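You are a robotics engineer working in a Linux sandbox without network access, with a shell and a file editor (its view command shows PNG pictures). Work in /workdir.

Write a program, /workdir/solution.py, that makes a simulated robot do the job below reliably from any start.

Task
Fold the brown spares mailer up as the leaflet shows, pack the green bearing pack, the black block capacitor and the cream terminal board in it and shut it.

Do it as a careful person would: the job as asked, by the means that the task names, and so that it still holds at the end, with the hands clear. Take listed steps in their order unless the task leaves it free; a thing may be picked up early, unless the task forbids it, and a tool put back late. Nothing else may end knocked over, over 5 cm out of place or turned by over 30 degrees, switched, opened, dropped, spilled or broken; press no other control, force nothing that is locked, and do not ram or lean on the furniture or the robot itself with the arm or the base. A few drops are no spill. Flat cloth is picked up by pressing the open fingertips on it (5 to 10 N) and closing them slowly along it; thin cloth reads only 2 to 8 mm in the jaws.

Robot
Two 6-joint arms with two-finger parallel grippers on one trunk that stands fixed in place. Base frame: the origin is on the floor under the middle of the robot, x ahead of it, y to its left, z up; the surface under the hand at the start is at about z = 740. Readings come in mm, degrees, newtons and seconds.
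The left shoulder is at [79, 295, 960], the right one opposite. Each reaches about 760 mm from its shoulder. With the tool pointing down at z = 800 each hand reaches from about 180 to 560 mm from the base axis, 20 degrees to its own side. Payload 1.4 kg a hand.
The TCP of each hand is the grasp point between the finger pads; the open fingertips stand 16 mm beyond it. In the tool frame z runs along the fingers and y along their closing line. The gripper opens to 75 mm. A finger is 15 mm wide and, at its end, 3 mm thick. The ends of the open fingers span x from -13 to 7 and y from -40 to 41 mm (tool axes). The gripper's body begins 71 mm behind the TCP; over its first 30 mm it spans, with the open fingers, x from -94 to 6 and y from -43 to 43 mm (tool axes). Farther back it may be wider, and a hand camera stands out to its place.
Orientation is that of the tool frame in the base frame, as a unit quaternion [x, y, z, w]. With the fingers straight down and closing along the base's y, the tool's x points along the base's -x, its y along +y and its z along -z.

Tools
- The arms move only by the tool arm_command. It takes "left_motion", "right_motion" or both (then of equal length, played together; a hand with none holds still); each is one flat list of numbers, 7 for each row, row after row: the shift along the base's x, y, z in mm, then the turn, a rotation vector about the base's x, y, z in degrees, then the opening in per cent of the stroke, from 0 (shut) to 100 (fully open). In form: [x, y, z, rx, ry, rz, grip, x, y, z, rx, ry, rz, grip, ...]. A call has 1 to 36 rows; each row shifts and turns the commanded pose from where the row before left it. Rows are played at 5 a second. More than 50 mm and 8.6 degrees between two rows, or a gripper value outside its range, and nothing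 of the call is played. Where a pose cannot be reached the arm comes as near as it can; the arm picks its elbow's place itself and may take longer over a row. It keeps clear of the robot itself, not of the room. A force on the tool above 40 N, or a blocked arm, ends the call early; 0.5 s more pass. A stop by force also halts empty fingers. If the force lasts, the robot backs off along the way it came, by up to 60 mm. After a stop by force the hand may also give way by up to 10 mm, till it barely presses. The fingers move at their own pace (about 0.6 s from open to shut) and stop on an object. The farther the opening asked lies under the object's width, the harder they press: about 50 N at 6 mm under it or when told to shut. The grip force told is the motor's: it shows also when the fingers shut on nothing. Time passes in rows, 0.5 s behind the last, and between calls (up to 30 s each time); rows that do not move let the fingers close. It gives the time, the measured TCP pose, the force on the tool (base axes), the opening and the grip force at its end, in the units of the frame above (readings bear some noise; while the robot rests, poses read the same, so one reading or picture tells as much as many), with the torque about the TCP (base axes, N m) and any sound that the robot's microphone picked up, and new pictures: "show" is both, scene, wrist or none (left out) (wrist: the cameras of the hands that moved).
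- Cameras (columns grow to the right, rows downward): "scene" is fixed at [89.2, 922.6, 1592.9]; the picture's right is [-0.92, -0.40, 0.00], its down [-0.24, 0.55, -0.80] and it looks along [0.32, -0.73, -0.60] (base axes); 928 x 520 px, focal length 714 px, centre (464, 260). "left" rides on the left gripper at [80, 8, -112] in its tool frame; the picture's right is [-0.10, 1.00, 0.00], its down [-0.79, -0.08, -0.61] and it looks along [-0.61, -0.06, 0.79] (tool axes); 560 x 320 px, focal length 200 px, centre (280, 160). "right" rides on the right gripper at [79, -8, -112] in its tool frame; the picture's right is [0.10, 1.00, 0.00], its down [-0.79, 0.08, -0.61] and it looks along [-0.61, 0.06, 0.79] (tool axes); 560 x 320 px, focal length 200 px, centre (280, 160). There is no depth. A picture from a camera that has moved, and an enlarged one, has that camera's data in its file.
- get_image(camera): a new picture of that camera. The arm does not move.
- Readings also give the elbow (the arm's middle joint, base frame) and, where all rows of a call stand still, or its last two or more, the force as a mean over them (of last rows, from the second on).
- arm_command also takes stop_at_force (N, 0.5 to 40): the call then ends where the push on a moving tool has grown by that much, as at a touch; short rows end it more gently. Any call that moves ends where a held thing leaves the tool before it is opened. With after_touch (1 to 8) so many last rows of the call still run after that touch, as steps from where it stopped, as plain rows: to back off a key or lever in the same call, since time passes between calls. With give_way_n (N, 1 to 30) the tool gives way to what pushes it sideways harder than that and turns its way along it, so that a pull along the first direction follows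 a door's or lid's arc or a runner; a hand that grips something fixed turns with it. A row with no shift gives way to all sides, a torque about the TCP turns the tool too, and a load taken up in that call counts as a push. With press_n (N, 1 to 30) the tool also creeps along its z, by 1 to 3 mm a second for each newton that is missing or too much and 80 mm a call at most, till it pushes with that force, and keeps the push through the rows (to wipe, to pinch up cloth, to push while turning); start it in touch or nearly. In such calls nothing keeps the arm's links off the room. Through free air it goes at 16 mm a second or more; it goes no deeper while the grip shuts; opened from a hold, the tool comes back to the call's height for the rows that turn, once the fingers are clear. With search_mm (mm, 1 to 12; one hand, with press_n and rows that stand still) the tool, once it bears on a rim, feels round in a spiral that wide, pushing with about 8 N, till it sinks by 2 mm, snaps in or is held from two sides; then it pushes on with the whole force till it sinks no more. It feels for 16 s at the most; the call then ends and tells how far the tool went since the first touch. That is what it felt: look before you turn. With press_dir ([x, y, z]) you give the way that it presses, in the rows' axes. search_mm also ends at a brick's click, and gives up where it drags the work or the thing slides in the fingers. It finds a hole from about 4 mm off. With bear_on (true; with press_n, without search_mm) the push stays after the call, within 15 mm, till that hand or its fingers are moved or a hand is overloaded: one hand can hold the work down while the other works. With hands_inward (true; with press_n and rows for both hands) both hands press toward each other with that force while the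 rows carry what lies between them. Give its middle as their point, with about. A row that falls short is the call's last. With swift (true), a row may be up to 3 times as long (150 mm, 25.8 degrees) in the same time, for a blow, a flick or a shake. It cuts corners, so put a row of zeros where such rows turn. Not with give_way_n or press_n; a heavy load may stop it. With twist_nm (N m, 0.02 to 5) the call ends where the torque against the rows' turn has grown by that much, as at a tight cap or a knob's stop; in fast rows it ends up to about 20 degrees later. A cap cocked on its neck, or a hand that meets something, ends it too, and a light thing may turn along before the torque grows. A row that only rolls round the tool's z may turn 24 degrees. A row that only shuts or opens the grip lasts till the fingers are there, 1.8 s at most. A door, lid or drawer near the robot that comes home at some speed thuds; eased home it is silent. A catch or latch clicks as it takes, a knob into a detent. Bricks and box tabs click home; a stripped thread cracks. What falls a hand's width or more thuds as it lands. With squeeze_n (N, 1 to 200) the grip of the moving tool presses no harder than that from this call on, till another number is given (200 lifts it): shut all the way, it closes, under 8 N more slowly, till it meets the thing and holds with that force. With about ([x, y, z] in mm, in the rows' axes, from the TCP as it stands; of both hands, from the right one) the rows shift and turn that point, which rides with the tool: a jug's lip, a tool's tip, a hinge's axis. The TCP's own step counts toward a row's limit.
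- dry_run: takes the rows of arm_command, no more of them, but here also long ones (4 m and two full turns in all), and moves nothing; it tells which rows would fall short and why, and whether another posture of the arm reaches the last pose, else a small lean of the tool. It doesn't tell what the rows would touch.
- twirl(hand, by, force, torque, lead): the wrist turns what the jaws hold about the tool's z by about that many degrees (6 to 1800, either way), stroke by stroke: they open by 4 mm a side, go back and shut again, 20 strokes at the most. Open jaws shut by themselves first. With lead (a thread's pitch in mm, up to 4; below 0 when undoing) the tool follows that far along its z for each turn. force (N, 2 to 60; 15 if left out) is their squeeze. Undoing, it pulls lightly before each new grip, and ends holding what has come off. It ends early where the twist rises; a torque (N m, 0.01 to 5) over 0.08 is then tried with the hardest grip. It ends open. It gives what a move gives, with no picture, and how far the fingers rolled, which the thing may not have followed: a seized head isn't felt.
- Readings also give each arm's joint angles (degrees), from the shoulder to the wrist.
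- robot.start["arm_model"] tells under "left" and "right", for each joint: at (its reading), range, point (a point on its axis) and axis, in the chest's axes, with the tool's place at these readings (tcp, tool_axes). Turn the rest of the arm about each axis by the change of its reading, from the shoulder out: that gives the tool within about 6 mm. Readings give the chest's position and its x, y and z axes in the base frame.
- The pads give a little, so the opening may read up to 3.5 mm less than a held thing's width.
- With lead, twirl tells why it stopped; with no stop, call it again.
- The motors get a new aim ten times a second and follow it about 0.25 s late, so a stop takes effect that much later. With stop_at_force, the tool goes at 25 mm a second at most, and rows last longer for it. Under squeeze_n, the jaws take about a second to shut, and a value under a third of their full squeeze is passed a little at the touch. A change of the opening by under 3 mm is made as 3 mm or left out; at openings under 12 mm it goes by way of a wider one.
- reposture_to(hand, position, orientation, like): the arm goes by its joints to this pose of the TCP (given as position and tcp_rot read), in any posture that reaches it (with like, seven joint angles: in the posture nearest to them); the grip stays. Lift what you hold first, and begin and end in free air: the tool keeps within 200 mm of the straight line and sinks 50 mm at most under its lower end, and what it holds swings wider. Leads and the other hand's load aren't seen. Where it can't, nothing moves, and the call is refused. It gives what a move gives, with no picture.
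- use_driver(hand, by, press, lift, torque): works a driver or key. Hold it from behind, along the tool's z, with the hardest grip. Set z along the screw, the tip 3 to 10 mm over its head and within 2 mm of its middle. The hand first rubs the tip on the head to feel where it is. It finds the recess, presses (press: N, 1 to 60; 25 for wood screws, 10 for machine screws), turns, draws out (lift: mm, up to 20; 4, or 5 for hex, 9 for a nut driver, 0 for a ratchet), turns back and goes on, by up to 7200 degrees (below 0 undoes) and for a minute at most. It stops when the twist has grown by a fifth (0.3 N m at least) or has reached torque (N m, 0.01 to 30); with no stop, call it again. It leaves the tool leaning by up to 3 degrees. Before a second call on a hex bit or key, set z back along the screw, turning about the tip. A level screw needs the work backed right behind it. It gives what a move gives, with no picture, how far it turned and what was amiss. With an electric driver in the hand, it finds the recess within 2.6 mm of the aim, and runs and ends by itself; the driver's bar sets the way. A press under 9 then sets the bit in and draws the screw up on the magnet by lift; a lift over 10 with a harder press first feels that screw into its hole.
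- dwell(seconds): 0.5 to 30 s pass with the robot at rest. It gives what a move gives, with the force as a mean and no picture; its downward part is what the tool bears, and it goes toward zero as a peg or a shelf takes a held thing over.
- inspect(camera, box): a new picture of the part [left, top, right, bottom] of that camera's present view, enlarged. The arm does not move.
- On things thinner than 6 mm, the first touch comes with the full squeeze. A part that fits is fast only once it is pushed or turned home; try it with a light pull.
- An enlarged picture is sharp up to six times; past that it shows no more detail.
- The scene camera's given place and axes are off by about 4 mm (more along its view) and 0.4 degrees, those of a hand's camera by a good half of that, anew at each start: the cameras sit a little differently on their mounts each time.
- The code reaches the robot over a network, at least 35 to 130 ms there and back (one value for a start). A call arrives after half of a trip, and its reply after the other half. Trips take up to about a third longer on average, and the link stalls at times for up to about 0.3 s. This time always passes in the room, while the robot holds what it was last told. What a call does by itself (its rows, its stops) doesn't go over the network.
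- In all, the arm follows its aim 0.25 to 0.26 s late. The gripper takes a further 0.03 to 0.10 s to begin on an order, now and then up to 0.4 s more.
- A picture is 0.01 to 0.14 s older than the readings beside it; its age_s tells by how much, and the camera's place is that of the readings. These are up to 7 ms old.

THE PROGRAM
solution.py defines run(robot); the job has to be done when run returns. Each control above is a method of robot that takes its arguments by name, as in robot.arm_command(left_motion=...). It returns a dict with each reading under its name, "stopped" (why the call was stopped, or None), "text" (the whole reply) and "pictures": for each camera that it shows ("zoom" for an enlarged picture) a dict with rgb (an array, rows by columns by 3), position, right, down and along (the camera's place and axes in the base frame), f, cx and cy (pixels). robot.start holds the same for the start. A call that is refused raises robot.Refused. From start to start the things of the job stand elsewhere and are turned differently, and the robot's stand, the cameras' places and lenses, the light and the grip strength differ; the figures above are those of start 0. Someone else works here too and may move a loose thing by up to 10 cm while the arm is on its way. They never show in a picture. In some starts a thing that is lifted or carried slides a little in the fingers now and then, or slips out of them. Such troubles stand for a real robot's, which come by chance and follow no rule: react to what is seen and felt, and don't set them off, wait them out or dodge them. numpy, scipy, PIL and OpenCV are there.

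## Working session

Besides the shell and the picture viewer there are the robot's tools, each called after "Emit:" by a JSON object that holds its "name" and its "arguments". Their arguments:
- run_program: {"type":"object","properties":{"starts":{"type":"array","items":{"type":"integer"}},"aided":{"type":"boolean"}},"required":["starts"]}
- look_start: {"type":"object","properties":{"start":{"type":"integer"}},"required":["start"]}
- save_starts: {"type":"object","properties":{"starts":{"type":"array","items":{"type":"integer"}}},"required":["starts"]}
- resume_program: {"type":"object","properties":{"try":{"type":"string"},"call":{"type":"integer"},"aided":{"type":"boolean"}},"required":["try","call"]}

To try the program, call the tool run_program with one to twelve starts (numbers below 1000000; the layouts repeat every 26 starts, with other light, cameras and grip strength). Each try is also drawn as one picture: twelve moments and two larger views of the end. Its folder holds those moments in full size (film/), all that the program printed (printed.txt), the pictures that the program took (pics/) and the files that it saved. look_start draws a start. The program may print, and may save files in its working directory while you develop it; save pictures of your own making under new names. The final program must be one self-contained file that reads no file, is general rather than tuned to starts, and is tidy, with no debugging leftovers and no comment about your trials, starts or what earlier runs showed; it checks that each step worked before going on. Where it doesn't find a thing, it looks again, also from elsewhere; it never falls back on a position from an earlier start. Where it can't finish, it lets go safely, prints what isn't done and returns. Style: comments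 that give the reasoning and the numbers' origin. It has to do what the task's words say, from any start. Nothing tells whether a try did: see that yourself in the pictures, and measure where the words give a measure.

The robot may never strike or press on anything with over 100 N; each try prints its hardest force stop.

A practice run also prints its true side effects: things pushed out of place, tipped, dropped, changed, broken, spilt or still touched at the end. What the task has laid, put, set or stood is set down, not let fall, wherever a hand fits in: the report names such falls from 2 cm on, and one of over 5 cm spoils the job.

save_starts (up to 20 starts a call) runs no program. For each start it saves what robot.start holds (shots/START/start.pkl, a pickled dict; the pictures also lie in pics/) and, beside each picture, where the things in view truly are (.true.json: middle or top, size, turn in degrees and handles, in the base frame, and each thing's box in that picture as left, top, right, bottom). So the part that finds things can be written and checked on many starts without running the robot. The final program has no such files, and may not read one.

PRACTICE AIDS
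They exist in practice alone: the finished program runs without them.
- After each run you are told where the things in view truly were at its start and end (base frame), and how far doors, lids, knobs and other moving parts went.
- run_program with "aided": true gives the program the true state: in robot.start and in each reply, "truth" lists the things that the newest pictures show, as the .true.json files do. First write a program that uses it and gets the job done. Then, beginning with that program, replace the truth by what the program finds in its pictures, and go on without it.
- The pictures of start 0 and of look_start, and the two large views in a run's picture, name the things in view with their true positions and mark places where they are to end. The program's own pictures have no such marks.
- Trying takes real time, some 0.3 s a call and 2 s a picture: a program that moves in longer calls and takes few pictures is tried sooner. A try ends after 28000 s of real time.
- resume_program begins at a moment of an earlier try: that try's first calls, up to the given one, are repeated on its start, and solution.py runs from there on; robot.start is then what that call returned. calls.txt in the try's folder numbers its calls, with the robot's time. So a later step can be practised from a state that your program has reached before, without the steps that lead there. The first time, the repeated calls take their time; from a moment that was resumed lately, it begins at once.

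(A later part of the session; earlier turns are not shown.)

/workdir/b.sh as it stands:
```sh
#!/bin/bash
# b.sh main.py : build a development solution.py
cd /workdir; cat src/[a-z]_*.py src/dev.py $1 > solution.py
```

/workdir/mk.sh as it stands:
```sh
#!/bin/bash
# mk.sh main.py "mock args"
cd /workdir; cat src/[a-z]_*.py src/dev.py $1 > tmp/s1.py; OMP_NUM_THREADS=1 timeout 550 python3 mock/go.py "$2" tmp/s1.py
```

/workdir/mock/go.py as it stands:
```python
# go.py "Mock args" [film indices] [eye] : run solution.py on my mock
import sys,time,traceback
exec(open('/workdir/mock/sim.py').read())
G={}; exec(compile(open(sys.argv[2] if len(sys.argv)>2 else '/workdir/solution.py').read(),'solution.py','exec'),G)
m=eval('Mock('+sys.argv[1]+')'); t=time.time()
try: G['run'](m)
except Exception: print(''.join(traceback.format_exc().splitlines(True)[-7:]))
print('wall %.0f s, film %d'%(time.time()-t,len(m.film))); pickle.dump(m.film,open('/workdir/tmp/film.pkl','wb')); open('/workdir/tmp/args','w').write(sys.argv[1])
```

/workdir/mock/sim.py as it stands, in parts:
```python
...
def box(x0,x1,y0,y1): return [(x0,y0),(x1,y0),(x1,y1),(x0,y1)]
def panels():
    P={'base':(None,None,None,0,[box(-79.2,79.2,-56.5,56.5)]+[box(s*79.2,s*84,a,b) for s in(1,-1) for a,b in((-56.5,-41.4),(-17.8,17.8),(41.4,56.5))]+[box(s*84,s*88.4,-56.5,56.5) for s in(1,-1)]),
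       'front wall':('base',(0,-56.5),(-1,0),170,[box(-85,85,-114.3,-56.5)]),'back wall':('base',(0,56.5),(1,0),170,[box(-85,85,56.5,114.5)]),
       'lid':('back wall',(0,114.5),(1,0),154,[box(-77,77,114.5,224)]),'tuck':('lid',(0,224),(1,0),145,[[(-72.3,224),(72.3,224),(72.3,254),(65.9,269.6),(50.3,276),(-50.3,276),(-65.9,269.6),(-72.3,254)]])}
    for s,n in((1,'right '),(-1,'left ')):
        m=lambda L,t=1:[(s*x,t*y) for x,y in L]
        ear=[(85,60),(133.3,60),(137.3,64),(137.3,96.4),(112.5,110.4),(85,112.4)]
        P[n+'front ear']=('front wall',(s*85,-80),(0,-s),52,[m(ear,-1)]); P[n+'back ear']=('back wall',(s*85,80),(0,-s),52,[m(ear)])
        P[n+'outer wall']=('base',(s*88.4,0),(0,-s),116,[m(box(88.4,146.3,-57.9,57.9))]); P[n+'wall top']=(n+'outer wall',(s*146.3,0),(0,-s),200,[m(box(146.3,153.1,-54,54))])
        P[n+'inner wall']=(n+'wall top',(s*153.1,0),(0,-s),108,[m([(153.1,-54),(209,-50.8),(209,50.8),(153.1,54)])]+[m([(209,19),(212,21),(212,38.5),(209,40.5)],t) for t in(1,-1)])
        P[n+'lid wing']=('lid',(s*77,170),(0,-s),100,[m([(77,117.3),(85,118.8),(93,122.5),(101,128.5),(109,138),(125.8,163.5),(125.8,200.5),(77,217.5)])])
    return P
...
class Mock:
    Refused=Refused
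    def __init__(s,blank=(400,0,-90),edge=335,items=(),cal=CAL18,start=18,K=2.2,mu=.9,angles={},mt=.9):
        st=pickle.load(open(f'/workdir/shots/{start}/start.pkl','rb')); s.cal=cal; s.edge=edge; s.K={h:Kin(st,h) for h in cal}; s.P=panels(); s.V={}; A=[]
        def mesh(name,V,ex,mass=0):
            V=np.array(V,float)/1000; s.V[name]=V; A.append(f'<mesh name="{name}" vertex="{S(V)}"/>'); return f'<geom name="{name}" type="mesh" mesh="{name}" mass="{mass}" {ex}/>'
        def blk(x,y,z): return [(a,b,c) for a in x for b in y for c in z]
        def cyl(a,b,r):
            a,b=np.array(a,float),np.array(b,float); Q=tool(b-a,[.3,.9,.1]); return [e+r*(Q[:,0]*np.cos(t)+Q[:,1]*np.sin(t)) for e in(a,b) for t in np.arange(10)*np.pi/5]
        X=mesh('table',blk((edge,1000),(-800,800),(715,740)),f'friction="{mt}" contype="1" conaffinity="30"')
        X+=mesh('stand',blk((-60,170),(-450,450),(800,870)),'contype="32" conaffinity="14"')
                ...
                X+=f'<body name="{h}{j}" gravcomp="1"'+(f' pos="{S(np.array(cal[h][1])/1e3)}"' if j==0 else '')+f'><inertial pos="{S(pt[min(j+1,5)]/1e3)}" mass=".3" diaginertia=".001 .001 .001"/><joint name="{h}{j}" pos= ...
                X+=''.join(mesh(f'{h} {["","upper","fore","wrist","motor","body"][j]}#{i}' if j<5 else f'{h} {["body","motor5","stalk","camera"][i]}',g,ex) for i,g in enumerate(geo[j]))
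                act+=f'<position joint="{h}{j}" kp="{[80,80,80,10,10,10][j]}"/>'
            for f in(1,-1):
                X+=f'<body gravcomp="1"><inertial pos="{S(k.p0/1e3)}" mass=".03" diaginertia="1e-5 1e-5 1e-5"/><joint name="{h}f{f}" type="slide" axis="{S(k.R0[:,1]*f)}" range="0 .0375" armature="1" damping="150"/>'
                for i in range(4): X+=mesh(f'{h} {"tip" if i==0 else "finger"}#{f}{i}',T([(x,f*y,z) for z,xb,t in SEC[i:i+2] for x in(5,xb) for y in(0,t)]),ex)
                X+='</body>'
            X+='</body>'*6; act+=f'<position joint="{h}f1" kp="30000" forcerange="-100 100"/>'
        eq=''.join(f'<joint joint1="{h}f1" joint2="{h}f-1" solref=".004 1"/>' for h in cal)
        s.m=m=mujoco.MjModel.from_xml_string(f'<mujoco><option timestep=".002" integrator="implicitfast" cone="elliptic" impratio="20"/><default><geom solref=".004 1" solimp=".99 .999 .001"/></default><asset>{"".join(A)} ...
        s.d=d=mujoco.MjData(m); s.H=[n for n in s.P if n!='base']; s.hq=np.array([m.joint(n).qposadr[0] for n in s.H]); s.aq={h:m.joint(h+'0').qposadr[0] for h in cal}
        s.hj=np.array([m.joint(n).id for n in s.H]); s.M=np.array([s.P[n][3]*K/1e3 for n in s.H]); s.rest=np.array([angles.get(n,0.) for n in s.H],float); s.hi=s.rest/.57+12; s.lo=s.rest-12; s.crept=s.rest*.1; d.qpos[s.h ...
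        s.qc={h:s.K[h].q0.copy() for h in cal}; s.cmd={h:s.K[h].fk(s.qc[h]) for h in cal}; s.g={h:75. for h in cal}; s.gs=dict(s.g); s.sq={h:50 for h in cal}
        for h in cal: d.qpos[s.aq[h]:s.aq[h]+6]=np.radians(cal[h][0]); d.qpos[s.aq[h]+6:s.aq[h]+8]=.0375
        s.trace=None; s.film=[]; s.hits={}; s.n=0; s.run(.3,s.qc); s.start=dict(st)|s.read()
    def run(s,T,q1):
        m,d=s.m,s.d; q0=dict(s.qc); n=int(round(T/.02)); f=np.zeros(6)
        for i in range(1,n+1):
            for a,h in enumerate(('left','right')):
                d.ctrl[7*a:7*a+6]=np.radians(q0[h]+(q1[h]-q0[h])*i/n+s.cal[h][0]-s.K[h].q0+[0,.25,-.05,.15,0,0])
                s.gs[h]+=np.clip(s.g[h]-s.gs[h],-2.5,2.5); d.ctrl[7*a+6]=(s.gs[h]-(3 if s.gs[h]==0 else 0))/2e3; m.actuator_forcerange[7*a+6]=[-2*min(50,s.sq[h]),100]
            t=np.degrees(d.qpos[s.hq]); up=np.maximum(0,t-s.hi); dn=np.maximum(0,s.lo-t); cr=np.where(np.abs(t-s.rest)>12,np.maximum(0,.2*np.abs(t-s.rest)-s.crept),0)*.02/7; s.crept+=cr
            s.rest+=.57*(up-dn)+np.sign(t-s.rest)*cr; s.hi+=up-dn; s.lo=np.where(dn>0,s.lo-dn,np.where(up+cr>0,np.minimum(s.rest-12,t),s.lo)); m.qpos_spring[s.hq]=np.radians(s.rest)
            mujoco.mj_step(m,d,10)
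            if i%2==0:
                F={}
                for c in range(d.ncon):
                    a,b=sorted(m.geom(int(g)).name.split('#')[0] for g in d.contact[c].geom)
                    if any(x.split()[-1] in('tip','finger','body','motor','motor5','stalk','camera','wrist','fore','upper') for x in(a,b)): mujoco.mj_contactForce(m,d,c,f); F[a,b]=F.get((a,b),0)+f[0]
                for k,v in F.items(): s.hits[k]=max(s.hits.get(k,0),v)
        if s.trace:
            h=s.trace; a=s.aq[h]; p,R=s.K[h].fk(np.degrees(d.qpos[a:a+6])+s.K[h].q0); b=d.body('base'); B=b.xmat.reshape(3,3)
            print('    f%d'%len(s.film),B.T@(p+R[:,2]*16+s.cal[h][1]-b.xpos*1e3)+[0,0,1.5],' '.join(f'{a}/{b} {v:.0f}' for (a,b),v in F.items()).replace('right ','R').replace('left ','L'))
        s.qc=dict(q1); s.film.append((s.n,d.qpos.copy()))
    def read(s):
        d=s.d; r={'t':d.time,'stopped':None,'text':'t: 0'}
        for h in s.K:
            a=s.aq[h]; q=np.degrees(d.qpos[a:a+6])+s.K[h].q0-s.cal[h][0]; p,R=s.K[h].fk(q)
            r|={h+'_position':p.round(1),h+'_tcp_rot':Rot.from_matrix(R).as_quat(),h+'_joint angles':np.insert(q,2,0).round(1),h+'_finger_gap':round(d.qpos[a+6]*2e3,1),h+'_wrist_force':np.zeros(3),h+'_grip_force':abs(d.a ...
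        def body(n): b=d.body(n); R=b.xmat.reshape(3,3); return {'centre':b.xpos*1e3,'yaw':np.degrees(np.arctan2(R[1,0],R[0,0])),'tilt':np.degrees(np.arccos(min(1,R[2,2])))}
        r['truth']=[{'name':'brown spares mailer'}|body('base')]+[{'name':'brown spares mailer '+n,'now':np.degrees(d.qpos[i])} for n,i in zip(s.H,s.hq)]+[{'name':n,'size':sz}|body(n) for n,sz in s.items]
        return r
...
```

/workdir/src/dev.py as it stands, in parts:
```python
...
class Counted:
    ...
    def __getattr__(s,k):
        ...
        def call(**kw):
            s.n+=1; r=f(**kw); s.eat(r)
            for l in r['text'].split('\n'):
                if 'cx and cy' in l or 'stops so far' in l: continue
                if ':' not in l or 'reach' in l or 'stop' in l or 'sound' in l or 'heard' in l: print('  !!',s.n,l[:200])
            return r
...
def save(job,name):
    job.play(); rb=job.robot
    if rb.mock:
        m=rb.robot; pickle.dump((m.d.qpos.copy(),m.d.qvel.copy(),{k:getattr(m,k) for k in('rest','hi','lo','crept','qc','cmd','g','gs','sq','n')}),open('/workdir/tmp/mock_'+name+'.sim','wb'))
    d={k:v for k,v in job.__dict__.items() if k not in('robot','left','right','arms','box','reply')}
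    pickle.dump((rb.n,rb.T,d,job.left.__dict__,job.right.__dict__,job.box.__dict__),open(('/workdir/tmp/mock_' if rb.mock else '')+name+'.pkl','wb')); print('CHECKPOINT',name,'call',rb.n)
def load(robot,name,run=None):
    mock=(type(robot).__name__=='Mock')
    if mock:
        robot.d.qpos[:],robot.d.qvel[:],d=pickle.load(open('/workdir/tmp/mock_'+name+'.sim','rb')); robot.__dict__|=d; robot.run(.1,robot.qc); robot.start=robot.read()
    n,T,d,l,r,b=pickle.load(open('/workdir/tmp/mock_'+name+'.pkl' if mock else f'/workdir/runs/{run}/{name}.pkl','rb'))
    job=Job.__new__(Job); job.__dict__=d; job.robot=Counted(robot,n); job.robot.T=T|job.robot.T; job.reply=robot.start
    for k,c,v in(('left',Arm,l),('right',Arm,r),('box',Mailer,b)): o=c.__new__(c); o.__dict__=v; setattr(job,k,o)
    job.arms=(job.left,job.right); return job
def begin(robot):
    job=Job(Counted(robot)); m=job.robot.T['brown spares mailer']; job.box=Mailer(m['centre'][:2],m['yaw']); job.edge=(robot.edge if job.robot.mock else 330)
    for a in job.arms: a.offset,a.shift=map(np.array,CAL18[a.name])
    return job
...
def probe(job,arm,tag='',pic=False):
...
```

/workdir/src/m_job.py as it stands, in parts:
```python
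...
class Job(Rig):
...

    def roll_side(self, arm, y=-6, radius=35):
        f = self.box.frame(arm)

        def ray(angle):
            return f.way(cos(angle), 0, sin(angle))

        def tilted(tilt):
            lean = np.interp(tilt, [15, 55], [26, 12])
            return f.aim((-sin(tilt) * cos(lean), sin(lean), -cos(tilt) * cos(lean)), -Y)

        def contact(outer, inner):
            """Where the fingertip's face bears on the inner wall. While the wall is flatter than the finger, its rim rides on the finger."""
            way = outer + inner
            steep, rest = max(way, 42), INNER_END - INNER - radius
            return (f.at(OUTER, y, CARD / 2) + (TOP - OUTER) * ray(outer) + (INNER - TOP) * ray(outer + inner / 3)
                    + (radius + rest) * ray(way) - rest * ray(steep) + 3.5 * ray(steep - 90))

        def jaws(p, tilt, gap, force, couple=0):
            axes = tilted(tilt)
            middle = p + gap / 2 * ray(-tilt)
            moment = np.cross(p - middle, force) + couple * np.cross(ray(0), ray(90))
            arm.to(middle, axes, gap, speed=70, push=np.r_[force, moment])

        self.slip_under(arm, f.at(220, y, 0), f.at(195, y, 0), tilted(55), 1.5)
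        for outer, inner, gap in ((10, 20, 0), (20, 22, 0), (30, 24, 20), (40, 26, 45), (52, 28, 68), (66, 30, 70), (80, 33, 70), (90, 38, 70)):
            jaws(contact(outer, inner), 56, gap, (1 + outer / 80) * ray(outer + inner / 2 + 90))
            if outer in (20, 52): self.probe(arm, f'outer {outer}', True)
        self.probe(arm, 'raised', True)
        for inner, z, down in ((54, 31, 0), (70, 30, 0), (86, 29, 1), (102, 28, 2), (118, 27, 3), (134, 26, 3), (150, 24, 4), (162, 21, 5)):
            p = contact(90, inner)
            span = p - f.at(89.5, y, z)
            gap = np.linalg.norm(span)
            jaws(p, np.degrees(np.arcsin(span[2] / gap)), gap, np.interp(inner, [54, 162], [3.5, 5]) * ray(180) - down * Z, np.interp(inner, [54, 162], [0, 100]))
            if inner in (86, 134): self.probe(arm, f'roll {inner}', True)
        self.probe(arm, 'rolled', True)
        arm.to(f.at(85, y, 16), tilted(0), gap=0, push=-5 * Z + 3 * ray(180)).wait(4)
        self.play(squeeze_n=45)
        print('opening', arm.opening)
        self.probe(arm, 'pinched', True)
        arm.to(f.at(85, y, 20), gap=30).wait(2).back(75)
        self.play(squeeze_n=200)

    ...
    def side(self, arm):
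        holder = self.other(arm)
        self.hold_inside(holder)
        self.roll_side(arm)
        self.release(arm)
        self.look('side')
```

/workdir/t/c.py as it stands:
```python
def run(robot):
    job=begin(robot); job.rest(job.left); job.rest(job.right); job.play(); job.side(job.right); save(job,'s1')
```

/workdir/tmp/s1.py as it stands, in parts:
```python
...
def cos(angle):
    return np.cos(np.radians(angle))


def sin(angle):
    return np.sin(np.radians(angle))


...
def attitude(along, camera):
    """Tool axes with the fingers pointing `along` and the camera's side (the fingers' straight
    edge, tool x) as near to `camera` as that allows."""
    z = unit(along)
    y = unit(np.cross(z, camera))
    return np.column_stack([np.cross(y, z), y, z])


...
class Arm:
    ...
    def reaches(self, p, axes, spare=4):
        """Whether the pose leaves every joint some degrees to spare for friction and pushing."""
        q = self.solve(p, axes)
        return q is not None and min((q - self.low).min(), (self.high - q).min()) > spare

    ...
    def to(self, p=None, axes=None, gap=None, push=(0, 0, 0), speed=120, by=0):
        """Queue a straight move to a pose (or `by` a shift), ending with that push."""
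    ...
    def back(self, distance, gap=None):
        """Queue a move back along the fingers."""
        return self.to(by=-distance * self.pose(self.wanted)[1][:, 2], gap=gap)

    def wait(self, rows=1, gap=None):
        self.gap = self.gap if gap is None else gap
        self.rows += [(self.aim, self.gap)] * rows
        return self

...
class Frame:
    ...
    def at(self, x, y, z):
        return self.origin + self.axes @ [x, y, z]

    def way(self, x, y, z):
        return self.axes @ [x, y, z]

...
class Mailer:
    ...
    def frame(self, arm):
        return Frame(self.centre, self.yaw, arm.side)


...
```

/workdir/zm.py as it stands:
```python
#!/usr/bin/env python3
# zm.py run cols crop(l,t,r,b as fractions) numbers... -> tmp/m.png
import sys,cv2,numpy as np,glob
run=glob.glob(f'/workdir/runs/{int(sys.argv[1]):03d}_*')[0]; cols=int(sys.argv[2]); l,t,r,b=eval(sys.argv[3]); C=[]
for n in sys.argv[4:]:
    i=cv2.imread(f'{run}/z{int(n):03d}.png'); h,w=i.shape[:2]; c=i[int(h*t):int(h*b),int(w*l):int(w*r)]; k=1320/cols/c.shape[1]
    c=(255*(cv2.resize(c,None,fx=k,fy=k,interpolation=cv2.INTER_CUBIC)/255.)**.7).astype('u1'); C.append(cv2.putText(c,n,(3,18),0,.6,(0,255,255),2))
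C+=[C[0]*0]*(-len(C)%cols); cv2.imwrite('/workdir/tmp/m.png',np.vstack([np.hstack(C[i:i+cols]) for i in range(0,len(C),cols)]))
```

```bash
cd /workdir && head -16 runs/038_start18/printed.txt | cut -c1-160; sed -i "s/if 'cx and cy' in l or/if l=='taken' or 'cx and cy' in l or/" src/dev.py; ./zm.py 38 4 "(.1,0,.9,1)" 141 144 147 150
```

```text
lean 15
gap 63.0 miss [0.5 2.4 2.3]
[rolled] c124 t244 box(417,-3,-86,tilt0) BW65 FW76 LBE85 LFE84 lid-5 RBE128 RFE102 RIW9 RLW19
gap 44.8
[prised] c127 t250 box(417,-1,-86,tilt0) RBE88 RFE84
CHECKPOINT pr call 127
felt -2.2219274634809336
hover miss [ 0.5 -0.5 -0.8]
[under] c135 t260 box(417,-2,-86,tilt0) RIW14 ROW3 RWT3
under miss [ 1.  -3.  -1.9]
  !! 137 taken
  !! 138 taken
[outer 20] c138 t262 box(417,-2,-86,tilt0) RIW20 ROW19 RWT8
      r tip [175.5  -4.4  46.8] miss [ 0.7 -1.6 -1.6] F [-0.3 -0.   1.1] read [-2.8 -4.7  4.9] dq [-0.1  0.   0.3 -0.2  0.1 -0.1]
  !! 140 taken
  !! 141 taken
```

View /workdir/tmp/m.png

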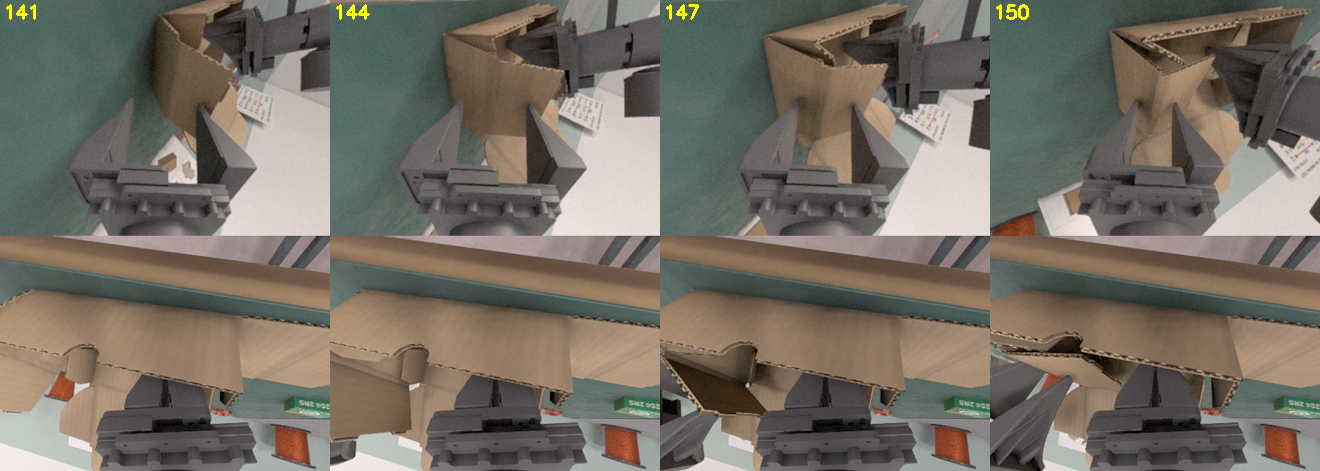

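```bash
cd /workdir
python3 - <<'E'
s=open('/workdir/mock/sim.py').read()
s=s.replace("<equality>{eq}</equality>","<contact>{ex}</contact><equality>{eq}</equality>").replace("        eq=''.join(","        ex=''.join(f'<exclude body1=\"{a} outer wall\" body2=\"{b} wall\"/>' for a in('left','right') for b in('front','back'))\n        eq=''.join(")
open('/workdir/mock/sim.py','w').write(s)
s=open('/workdir/src/m_job.py').read()
i=s.index("        for outer, inner, gap in ((10, 20, 0)"); j=s.index("        self.probe(arm, 'rolled', True)")
s=s[:i]+'''        for outer, inner, gap in ((10, 20, 0), (20, 22, 0), (30, 24, 20), (40, 26, 45), (52, 28, 68), (66, 30, 70), (78, 34, 70)):
            jaws(contact(outer, inner), 56, gap, (1 + outer / 100) * ray(outer + inner / 2 + 90))
        self.probe(arm, 'raised', True)
        for outer, inner, x, z, inward, down in ((81, 52, 104, 32, 1.6, 1.8), (82, 70, 99, 31, 1.2, 3), (83, 86, 96, 30, 0.8, 4), (83, 102, 95, 29, 0.5, 5), (84, 118, 94, 28, 0.5, 6),
                                          (85, 134, 93, 26, 1.5, 7), (86, 150, 92, 24, 2.5, 8), (88, 162, 91, 21, 3, 9)):
            p = contact(outer, inner)
            span = p - f.at(x, y, z)
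            gap = np.linalg.norm(span)
            jaws(p, np.degrees(np.arcsin(span[2] / gap)), gap, inward * ray(180) - down * Z)
            if inner in (70, 102, 134): self.probe(arm, f'roll {inner}', True)
'''+s[j:]
s=s.replace("gap=0, push=-5 * Z + 3 * ray(180))","gap=0, push=-9 * Z + 3 * ray(180))")
s=s.replace("        arm.to(f.at(85, y, 20), gap=30).wait(2).back(75)\n","        arm.to(push=-3 * Z).wait(2, 30).to().back(75)\n")
open('/workdir/src/m_job.py','w').write(s)
E
./mk.sh t/c.py "$(cat tmp/A_ears)" | cut -c1-200 
```

```text
felt 0.31345474331681533
hover miss [-0.3  0.  -0.3]
[under] c5 t9 box(416,-4,-85,tilt0) BW72 FW75 LBE84 LFE84 LIW12 lid-4 RBE84 RFE84 RIW15 RLW18 ROW3 RWT2
      f37 hits: base/Ltip 18, Rinner wall/Rtip 1, Rtip/table 4
under miss [ 2.1 -2.9 -1.2]
[raised] c6 t12 box(416,-4,-85,tilt0) RIW27 ROW77 RWT10
      f49 hits: base/Ltip 17, Rinner wall/Rtip 2
      r tip [110.1  -7.3  68.9] miss [0.1 1.3 0.8] F [-1.7  0.2 -0.3] read [0. 0. 0.] dq [-0.  -0.  -0.1 -0.2 -0.1  0.1]
[roll 70] c7 t13 box(416,-4,-85,tilt0) RBE86 RFE87 RIW48 ROW82 RWT22
      f54 hits: base/Ltip 16, Rinner wall/Rtip 3
      r tip [82.5 -7.6 56.6] miss [-0.3  1.5  1.3] F [-1.3  0.3 -3.3] read [0. 0. 0.] dq [ 0.  -0.1 -0.1 -0.3 -0.2  0. ]
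[roll 102] c8 t15 box(416,-4,-85,tilt0) RIW70 RWT37
      f59 hits: base/Ltip 16, Rinner wall/Rtip 4
      r tip [78.6 -7.7 43.5] miss [-2.5  1.7  3.7] F [-0.8  0.2 -4.9] read [0. 0. 0.] dq [ 0.1 -0.2 -0.1 -0.4 -0.8  0.2]
[roll 134] c9 t16 box(416,-4,-85,tilt0) RBE98 RFE90 RIW99 ROW90 RWT21
      f63 hits: base/Ltip 16, Rinner wall/Rtip 27, Router wall/Rtip 16
      r tip [73.5 -7.6 40.8] miss [ 2.8  1.6 -5.3] F [ -3.    1.8 -12.4] read [0. 0. 0.] dq [ 0.2  0.6 -0.1 -0.3  1.6 -0.7]
[rolled] c10 t17 box(416,-4,-85,tilt0) BW73 RBE89 RIW112 RWT36
      f66 hits: base/Ltip 35, Rinner wall/Rtip 19, Router wall/Rtip 25
      r tip [79.6 -7.5 35.5] miss [ 1.   1.5 -9.1] F [ -5.1   2.6 -14.2] read [0. 0. 0.] dq [ 0.2  1.5  0.2 -1.8  0.8 -0.1]
opening 17.4
[pinched] c11 t19 box(416,-4,-85,tilt0) RIW118 RWT44
      f75 hits: base/Ltip 16, Rfinger/Rinner wall 16, Rinner wall/Rtip 56, Router wall/Rtip 52
      r tip [81.2 -7.3 35.5] miss [  3.9   1.3 -19.5] F [ -4.3   6.  -22. ] read [0. 0. 0.] dq [-0.3  2.9  0.9 -3.7  0.4 -0.6]
[side] c13 t25 box(415,-7,-85,tilt0) BW72 RBE84 RFE84 RIW67 ROW50 RWT21
      f104 hits: base/Ltip 71, Rinner wall/Rtip 48, Router wall/Rtip 55, Rtip/Rwall top 2
CHECKPOINT s1 call 13
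wall 11 s, film 105
```

```bash
cd /workdir && (./mk.sh t/c.py "$(cat tmp/A_ears | sed 's/:75/:88/; s/:73/:88/')" | cut -c1-200 | tail -n +8 | grep -v hits)
```

```text
      r tip [115.6  -7.7  71.4] miss [-5.4  1.7 -1.7] F [-5.9  1.6 -3. ] read [0. 0. 0.] dq [ 0.9  0.3 -0.2 -1.1  0.4  0.5]
[roll 70] c7 t13 box(416,-4,-85,tilt0) BW83 RBE88 RIW49 RLW38 RWT23
      r tip [82.7 -7.3 56.5] miss [-0.4  1.3  1.4] F [-1.4  0.3 -3.3] read [0. 0. 0.] dq [ 0.  -0.1 -0.1 -0.3 -0.2  0. ]
[roll 102] c8 t15 box(416,-4,-85,tilt0) BW76 RBE86 RIW68 RLW55 RWT35
      r tip [80.6 -7.3 47.4] miss [-4.4  1.3 -0.1] F [-3.2  1.  -7.9] read [0. 0. 0.] dq [ 0.6  0.3 -0.3 -0.6  0.1  0.3]
[roll 134] c9 t16 box(416,-4,-85,tilt0) RBE103 RIW95 RLW39 ROW87 RWT21
      r tip [74.3 -7.4 43.6] miss [ 2.2  1.3 -8.1] F [ -3.9   2.4 -13.6] read [0. 0. 0.] dq [ 0.4  1.1 -0.1 -0.8  1.5 -1.1]
[rolled] c10 t17 box(416,-3,-85,tilt0) BW80 lid-7 RBE89 RIW109 RWT44
      r tip [80.3 -7.2 33.1] miss [ 0.8  1.  -6.7] F [ -6.    2.8 -16.6] read [0. 0. 0.] dq [ 0.5  0.9  0.1 -1.   1.6  0.1]
opening 8.5
[pinched] c11 t19 box(416,-3,-85,tilt0) lid-3 RFE90 RIW121 ROW90 RWT59
      r tip [85.2 -6.6 28.5] miss [  0.5   0.3 -12.5] F [ -4.1   4.1 -18.3] read [0. 0. 0.] dq [-0.2  1.8  0.8 -2.7 -0.2 -0. ]
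[side] c13 t25 box(416,-5,-85,tilt0) BW83 RBE84 RFE85 RIW68 ROW51 RWT31
CHECKPOINT s1 call 13
wall 11 s, film 105
```

```bash
cd /workdir && python3 - <<'E'
s=open('/workdir/src/m_job.py').read()
s=s.replace("lean = np.interp(tilt, [15, 55], [26, 12])","lean = np.interp(tilt, [15, 55], [26, 18])").replace("def roll_side(self, arm, y=-6, radius=35)","def roll_side(self, arm, y=-8, radius=36)")
s=s.replace("        self.probe(arm, 'raised', True)\n        for outer, inner, x","        self.probe(arm, 'raised', [arm.name])\n        for outer, inner, x").replace("self.probe(arm, f'roll {inner}', True)","self.probe(arm, f'roll {inner}', [arm.name])")
open('/workdir/src/m_job.py','w').write(s)
E
cat > t/a.py <<'E'
def run(robot):
    job=load(robot,'pr','038_start18')
    job.side(job.right); save(job,'s1')
E
./b.sh t/a.py
```

```text
(no output)
```

Emit:
{"name": "resume_program", "arguments": {"try": "038_start18", "call": 127, "aided": true}}

```text
start 18: the program ran to its end; ended at 280 s after 26 calls; force stops 0; side effects: none; picture: runs/039_start18/film.png
truly, at the start (base frame, mm): brown spares mailer middle [469.0, -72.0, 741.0], turned -87.0 degrees; green bearing pack middle [523.0, 262.0, 749.0], turned -70.0 degrees; brown spares mailer inside top [473.0, -72.0, 743.0], turned -87.0 degrees; black block capacitor middle [696.0, 104.0, 750.0], turned 13.0 degrees; cream terminal board middle [407.0, -386.0, 751.0], turned -152.0 degrees; brown spares mailer right front ear middle [391.0, -186.0, 741.0], turned to -0.0 degrees (shut 90.0, open 0.0); brown spares mailer front wall middle [384.0, -76.0, 741.0], turned to 0.0 degrees (shut 90.0, open 0.0); brown spares mailer right outer wall middle [475.0, -189.0, 741.0], turned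 to -0.0 degrees (shut 90.0, open 0.0); brown spares mailer left front ear middle [380.0, 33.0, 741.0], turned to -0.0 degrees (shut 90.0, open 0.0); brown spares mailer right wall top middle [477.0, -222.0, 741.0], turned to 0.0 degrees (shut 90.0, open 0.0); brown spares mailer right inner wall middle [478.0, -254.0, 741.0], turned to 0.0 degrees (shut 90.0, open 0.0); brown spares mailer left outer wall middle [463.0, 45.0, 741.0], turned to -0.0 degrees (shut 90.0, open 0.0); brown spares mailer right back ear middle [559.0, -178.0, 741.0], turned to 0.0 degrees (shut 90.0, open 0.0); brown spares mailer back wall middle [555.0, -68.0, 741.0], turned to -0.0 degrees (shut 90.0, open 0.0); brown spares mailer left wall top middle [462.0, 78.0, 741.0], turned to 0.0 degrees (shut 90.0, open 0.0); brown spares mailer left inner wall middle [460.0, 109.0, 741.0], turned to 0.0 degrees (shut 90.0, open 0.0)
truly, at the end (base frame, mm): brown spares mailer middle [417.0, -2.0, 741.0], turned -86.0 degrees; green bearing pack middle [523.0, 263.0, 749.0], turned -70.0 degrees; brown spares mailer inside top [421.0, -1.0, 743.0], turned -86.0 degrees; black block capacitor middle [697.0, 124.0, 750.0], turned -4.0 degrees; cream terminal board middle [407.0, -386.0, 751.0], turned -152.0 degrees; brown spares mailer right inner wall middle [425.0, -112.0, 825.0], turned to 26.3 degrees (shut 90.0, open 0.0); brown spares mailer left front ear middle [367.0, 83.0, 777.0], turned to 84.4 degrees (shut 90.0, open 0.0); brown spares mailer right front ear middle [379.0, -92.0, 777.0], turned to 83.9 degrees (shut 90.0, open 0.0); brown spares mailer right wall top middle [425.0, -121.0, 794.0], turned to 24.2 degrees (shut 90.0, open 0.0); brown spares mailer left inner wall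 middle [405.0, 180.0, 742.0], turned to 0.1 degrees (shut 90.0, open 0.0); brown spares mailer left wall top middle [407.0, 148.0, 742.0], turned to -0.1 degrees (shut 90.0, open 0.0); brown spares mailer right outer wall middle [424.0, -105.0, 766.0], turned to 58.0 degrees (shut 90.0, open 0.0); brown spares mailer left outer wall middle [409.0, 116.0, 742.0], turned to 0.1 degrees (shut 90.0, open 0.0); brown spares mailer front wall middle [350.0, -6.0, 768.0], turned to 67.3 degrees (shut 90.0, open 0.0); brown spares mailer left back ear middle [457.0, 89.0, 777.0], turned to 84.6 degrees (shut 90.0, open 0.0); brown spares mailer right back ear middle [468.0, -84.0, 777.0], turned to 87.7 degrees (shut 90.0, open 0.0)
truly, parts that move: brown spares mailer right front ear turns from 90 (shut) to 0 (open) degrees: -0 at the start, -0 to 135.5 on the way, 83.9 at the end; brown spares mailer front wall turns from 90 (shut) to 0 (open) degrees: 0 at the start, 0 to 75.6 on the way, 67.3 at the end; brown spares mailer right outer wall turns from 90 (shut) to 0 (open) degrees: -0 at the start, -0.1 to 101.8 on the way, 58 at the end; brown spares mailer left front ear turns from 90 (shut) to 0 (open) degrees: -0 at the start, -0 to 84.5 on the way, 84.4 at the end; brown spares mailer right wall top turns from 90 (shut) to 0 (open) degrees: 0 at the start, 0 to 52.4 on the way, 24.2 at the end; brown spares mailer right inner wall turns from 90 (shut) to 0 (open) degrees: 0 at the start, 0 to 51.3 on the way, 26.3 at the end; brown spares mailer left outer wall turns from 90 (shut) to 0 (open) degrees: -0 at the start, -0 to 0.1 on the way, 0.1 at the end; brown spares mailer right back ear turns from 90 (shut) to 0 (open) degrees: 0 at the start, 0 to 127.5 on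 the way, 87.7 at the end
felt -1.9297305688199122
hover miss [ 1.  -1.2 -0.1]
[under] c136 t261 box(417,-2,-86,tilt0) BW65 FW76 LBE85 LFE84 RBE88 RFE84 RIW13 ROW2 RWT2
under miss [ 1.  -1.6 -0.8]
[raised] c138 t264 box(417,-2,-86,tilt0) RFE87 RIW20 RLW19 ROW82 RWT8
      r tip [104.7  -8.8  73.8] miss [ 4.1  0.9 -3.2] F [-0.2  0.2 -0.1] read [-2.6 -5.2  3.5] dq [-0.5  0.1  0.3 -0.3  0.8  0.4]
[roll 70] c140 t266 box(417,-2,-86,tilt0) RBE106 RFE120 RIW24 ROW97 RWT13
      r tip [ 83.3 -11.7  54.2] miss [-2.6  3.7  4. ] F [-2.9  1.3 -3.3] read [-1.6  3.1  2.5] dq [ 0.3 -0.2 -0.1 -1.4 -0.3  0.2]
[roll 102] c142 t268 box(417,-2,-86,tilt0) FW72 RBE117 RFE128 RIW27 ROW100 RWT52
      r tip [ 75.1 -10.8  46. ] miss [-0.5  2.9  1.3] F [-0.5  0.6 -5. ] read [-1.1  0.3 -0.1] dq [-0.1  0.1  0.  -1.  -0.3  0. ]
[roll 134] c144 t269 box(417,-2,-86,tilt0) FW70 RBE120 RFE132 RIW49 ROW101 RWT46
      r tip [66.3 -9.6 47.3] miss [  8.7   1.7 -12.1] F [ -3.7   3.6 -15.2] read [-2.2  1.8 -7.1] dq [ 0.1  1.2  0.4 -0.8  3.2 -0.6]
[rolled] c147 t270 box(417,-2,-86,tilt0) FW68 RIW50
      r tip [68.3 -7.4 51.2] miss [ 10.9  -0.5 -25.3] F [ -9.5   7.5 -25.5] read [ -9.4   9.1 -26.4] dq [ 0.7  3.   0.8 -2.3  4.8 -0.9]
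opening 15.0
[pinched] c150 t273 box(417,-1,-86,tilt0) 
      r tip [67.7 -7.7 53.6] miss [ 17.3  -0.3 -37.6] F [ -5.7  11.2 -32.9] read [ -9.7  12.5 -32.9] dq [-0.4  5.   2.4 -5.8  3.8  0. ]
[side] c153 t280 box(417,-2,-86,tilt0) RBE88 RFE84 RIW26 ROW58 RWT24
CHECKPOINT s1 call 153
```

```bash
cd /workdir; ls runs/039_start18
```

```text
calls.txt
film
film.png
pics
printed.txt
s1.pkl
solution.py
z136.png
z138.png
z140.png
z142.png
z144.png
z147.png
z150.png
z153.png
```

```bash
cd /workdir && python3 -c "
import cv2,numpy as np
C=[]
for n in (138,140,142,144,147,153):
    i=cv2.imread(f'runs/039_start18/z{n}.png')
    c=cv2.resize(i[:240,150:450],None,fx=1.5,fy=1.5,interpolation=cv2.INTER_CUBIC) if n!=153 else cv2.resize(i[100:,200:725],(450,360))
    C.append(cv2.putText((255*(c/255.)**.75).astype('u1'),str(n),(3,18),0,.6,(0,255,255),2))
cv2.imwrite('tmp/m.png',np.vstack([np.hstack(C[:3]),np.hstack(C[3:])]))"
```

```text
(no output)
```

View /workdir/tmp/m.png

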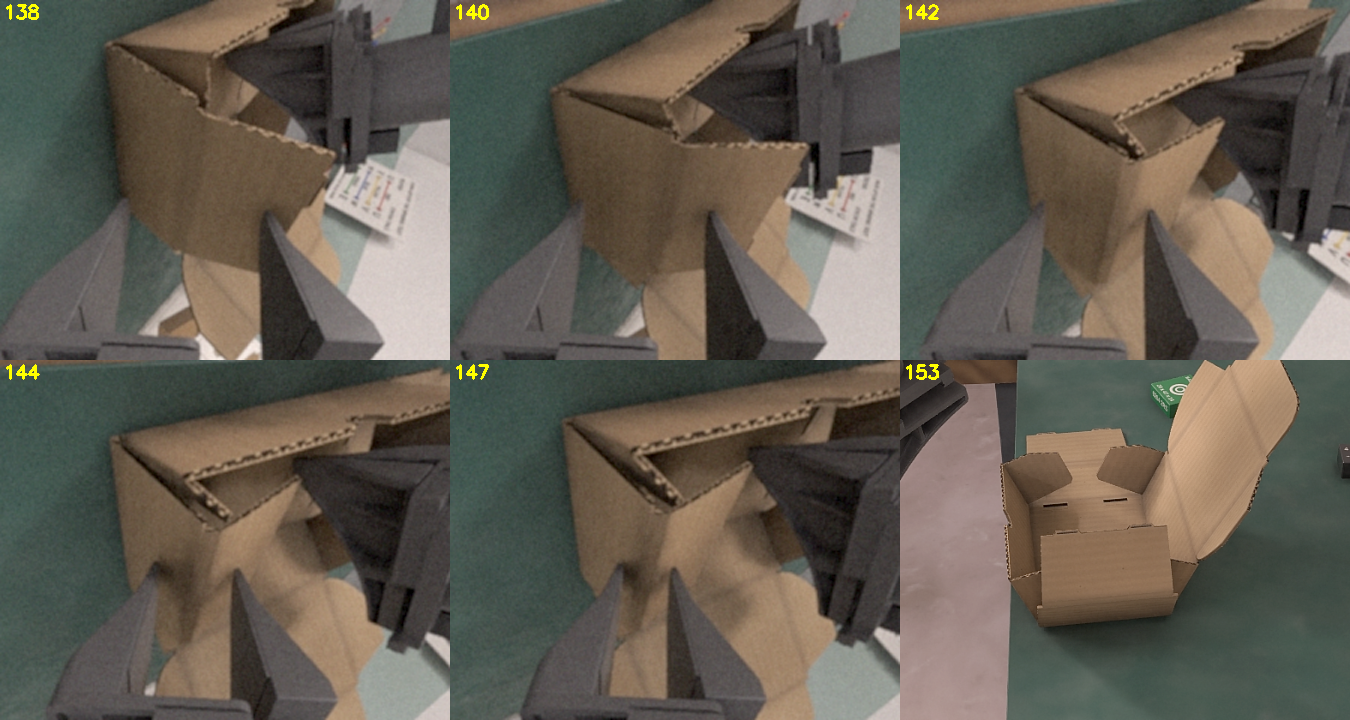

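```bash
cd /workdir
python3 - <<'E'
s=open('/workdir/mock/sim.py').read()
s=s.replace("m.qpos_spring[s.hq]=np.radians(s.rest)\n            mujoco","m.qpos_spring[s.hq]=np.radians(s.rest); m.jnt_stiffness[s.hj]=s.M*(1+s.hi/1000)/np.radians(np.maximum(np.maximum(18,7+.43*s.hi),np.abs(t-s.rest)))\n            mujoco")
s=s.replace("K=2.2,mu=.9","K=1.1,mu=.85").replace("(0,-s),200,[m(box(146.3","(0,-s),106,[m(box(146.3").replace("<contact>{ex}</contact>","")
open('/workdir/mock/sim.py','w').write(s)
E
sed -i 's/:75/:76/; s/:73/:68/; s/:12/:9/g' tmp/A_ears; ./mk.sh t/c.py "$(cat tmp/A_ears)" | cut -c1-200 | tail -n +6 | grep -v hits
cat > t/b.py <<'E'
def run(robot):
    job=begin(robot)
    for arm in job.arms:
        f=job.box.frame(arm)
        for top in (45,50,55,60,65):
            def pose(roll,gap,lean):
                out,ahead=f.way(1,0,0),f.way(0,1,0); ac=lambda r: out*cos(r)+Z*sin(r)
                return f.at(141,-3,3)+ac(roll)*gap/2, attitude(ac(roll-90)*cos(lean)+ahead*sin(lean),-ahead)
            print(arm.name,top,[l for l in range(0,45,5) if arm.reaches(*pose(top,62,l)) and arm.reaches(*pose(0,75,l))])
E
./mk.sh t/b.py "blank=(408,-4,-88),edge=330"
```

```text
[raised] c6 t12 box(416,-4,-85,tilt0) RBE86 RFE87 RIW17 ROW82 RWT9
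      r tip [109.2  -7.8  70.8] miss [ 0.6 -0.2 -0.2] F [-1.3 -0.1 -0.2] read [0. 0. 0.] dq [-0.1  0.   0.   0.1 -0.1 -0. ]
[roll 70] c7 t13 box(416,-3,-85,tilt0) RBE94 RFE93 RIW24 ROW91 RWT24
      r tip [81.2 -8.9 60. ] miss [ 1.2  0.5 -1.8] F [-1.1  0.3 -3.9] read [0. 0. 0.] dq [-0.1  0.1  0.   0.   0.5 -0.2]
[roll 102] c8 t15 box(416,-3,-85,tilt0) RFE89 RIW40 ROW88 RWT56
      r tip [76.3 -9.2 46.3] miss [0.1 0.7 0.9] F [-0.2  0.1 -5.3] read [0. 0. 0.] dq [-0.1 -0.1 -0.1 -0.  -0.1 -0.1]
[roll 134] c9 t16 box(416,-3,-85,tilt0) RBE99 RFE99 RIW80 ROW92 RWT39
      r tip [72.7 -8.9 41.5] miss [ 4.   0.4 -6.2] F [ -2.6   2.  -11.6] read [0. 0. 0.] dq [ 0.   0.7  0.2 -0.5  1.4 -0.3]
[rolled] c10 t17 box(416,-3,-85,tilt0) RBE89 RFE89 RIW110 ROW89 RWT31
      r tip [78.5 -8.8 38.1] miss [  2.6   0.3 -12.1] F [ -6.4   4.1 -18. ] read [0. 0. 0.] dq [ 0.4  1.8  0.3 -1.7  1.7  0.1]
opening 24.1
[pinched] c11 t19 box(416,-3,-85,tilt0) RIW115
      r tip [78.  -8.5 40.3] miss [  7.8   0.  -24.3] F [ -4.3   6.5 -22.5] read [0. 0. 0.] dq [ 0.1  3.7  1.  -3.8  2.1 -1.1]
[side] c13 t25 box(416,-5,-85,tilt0) RBE84 RFE84 RIW65 ROW51 RWT28
CHECKPOINT s1 call 13
wall 9 s, film 105
left 45 [10, 15, 20, 25, 30, 35, 40]
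left 50 [15, 20, 25, 30, 35, 40]
left 55 [20, 25, 30, 35, 40]
left 60 [25, 30, 35, 40]
left 65 [30, 35, 40]
right 45 [0, 5, 10, 15, 20, 25, 30, 35, 40]
right 50 [5, 10, 15, 20, 25, 30, 35, 40]
right 55 [10, 15, 20, 25, 30, 35, 40]
right 60 [15, 20, 25, 30, 35, 40]
right 65 [20, 25, 30, 35, 40]
wall 1 s, film 1
```

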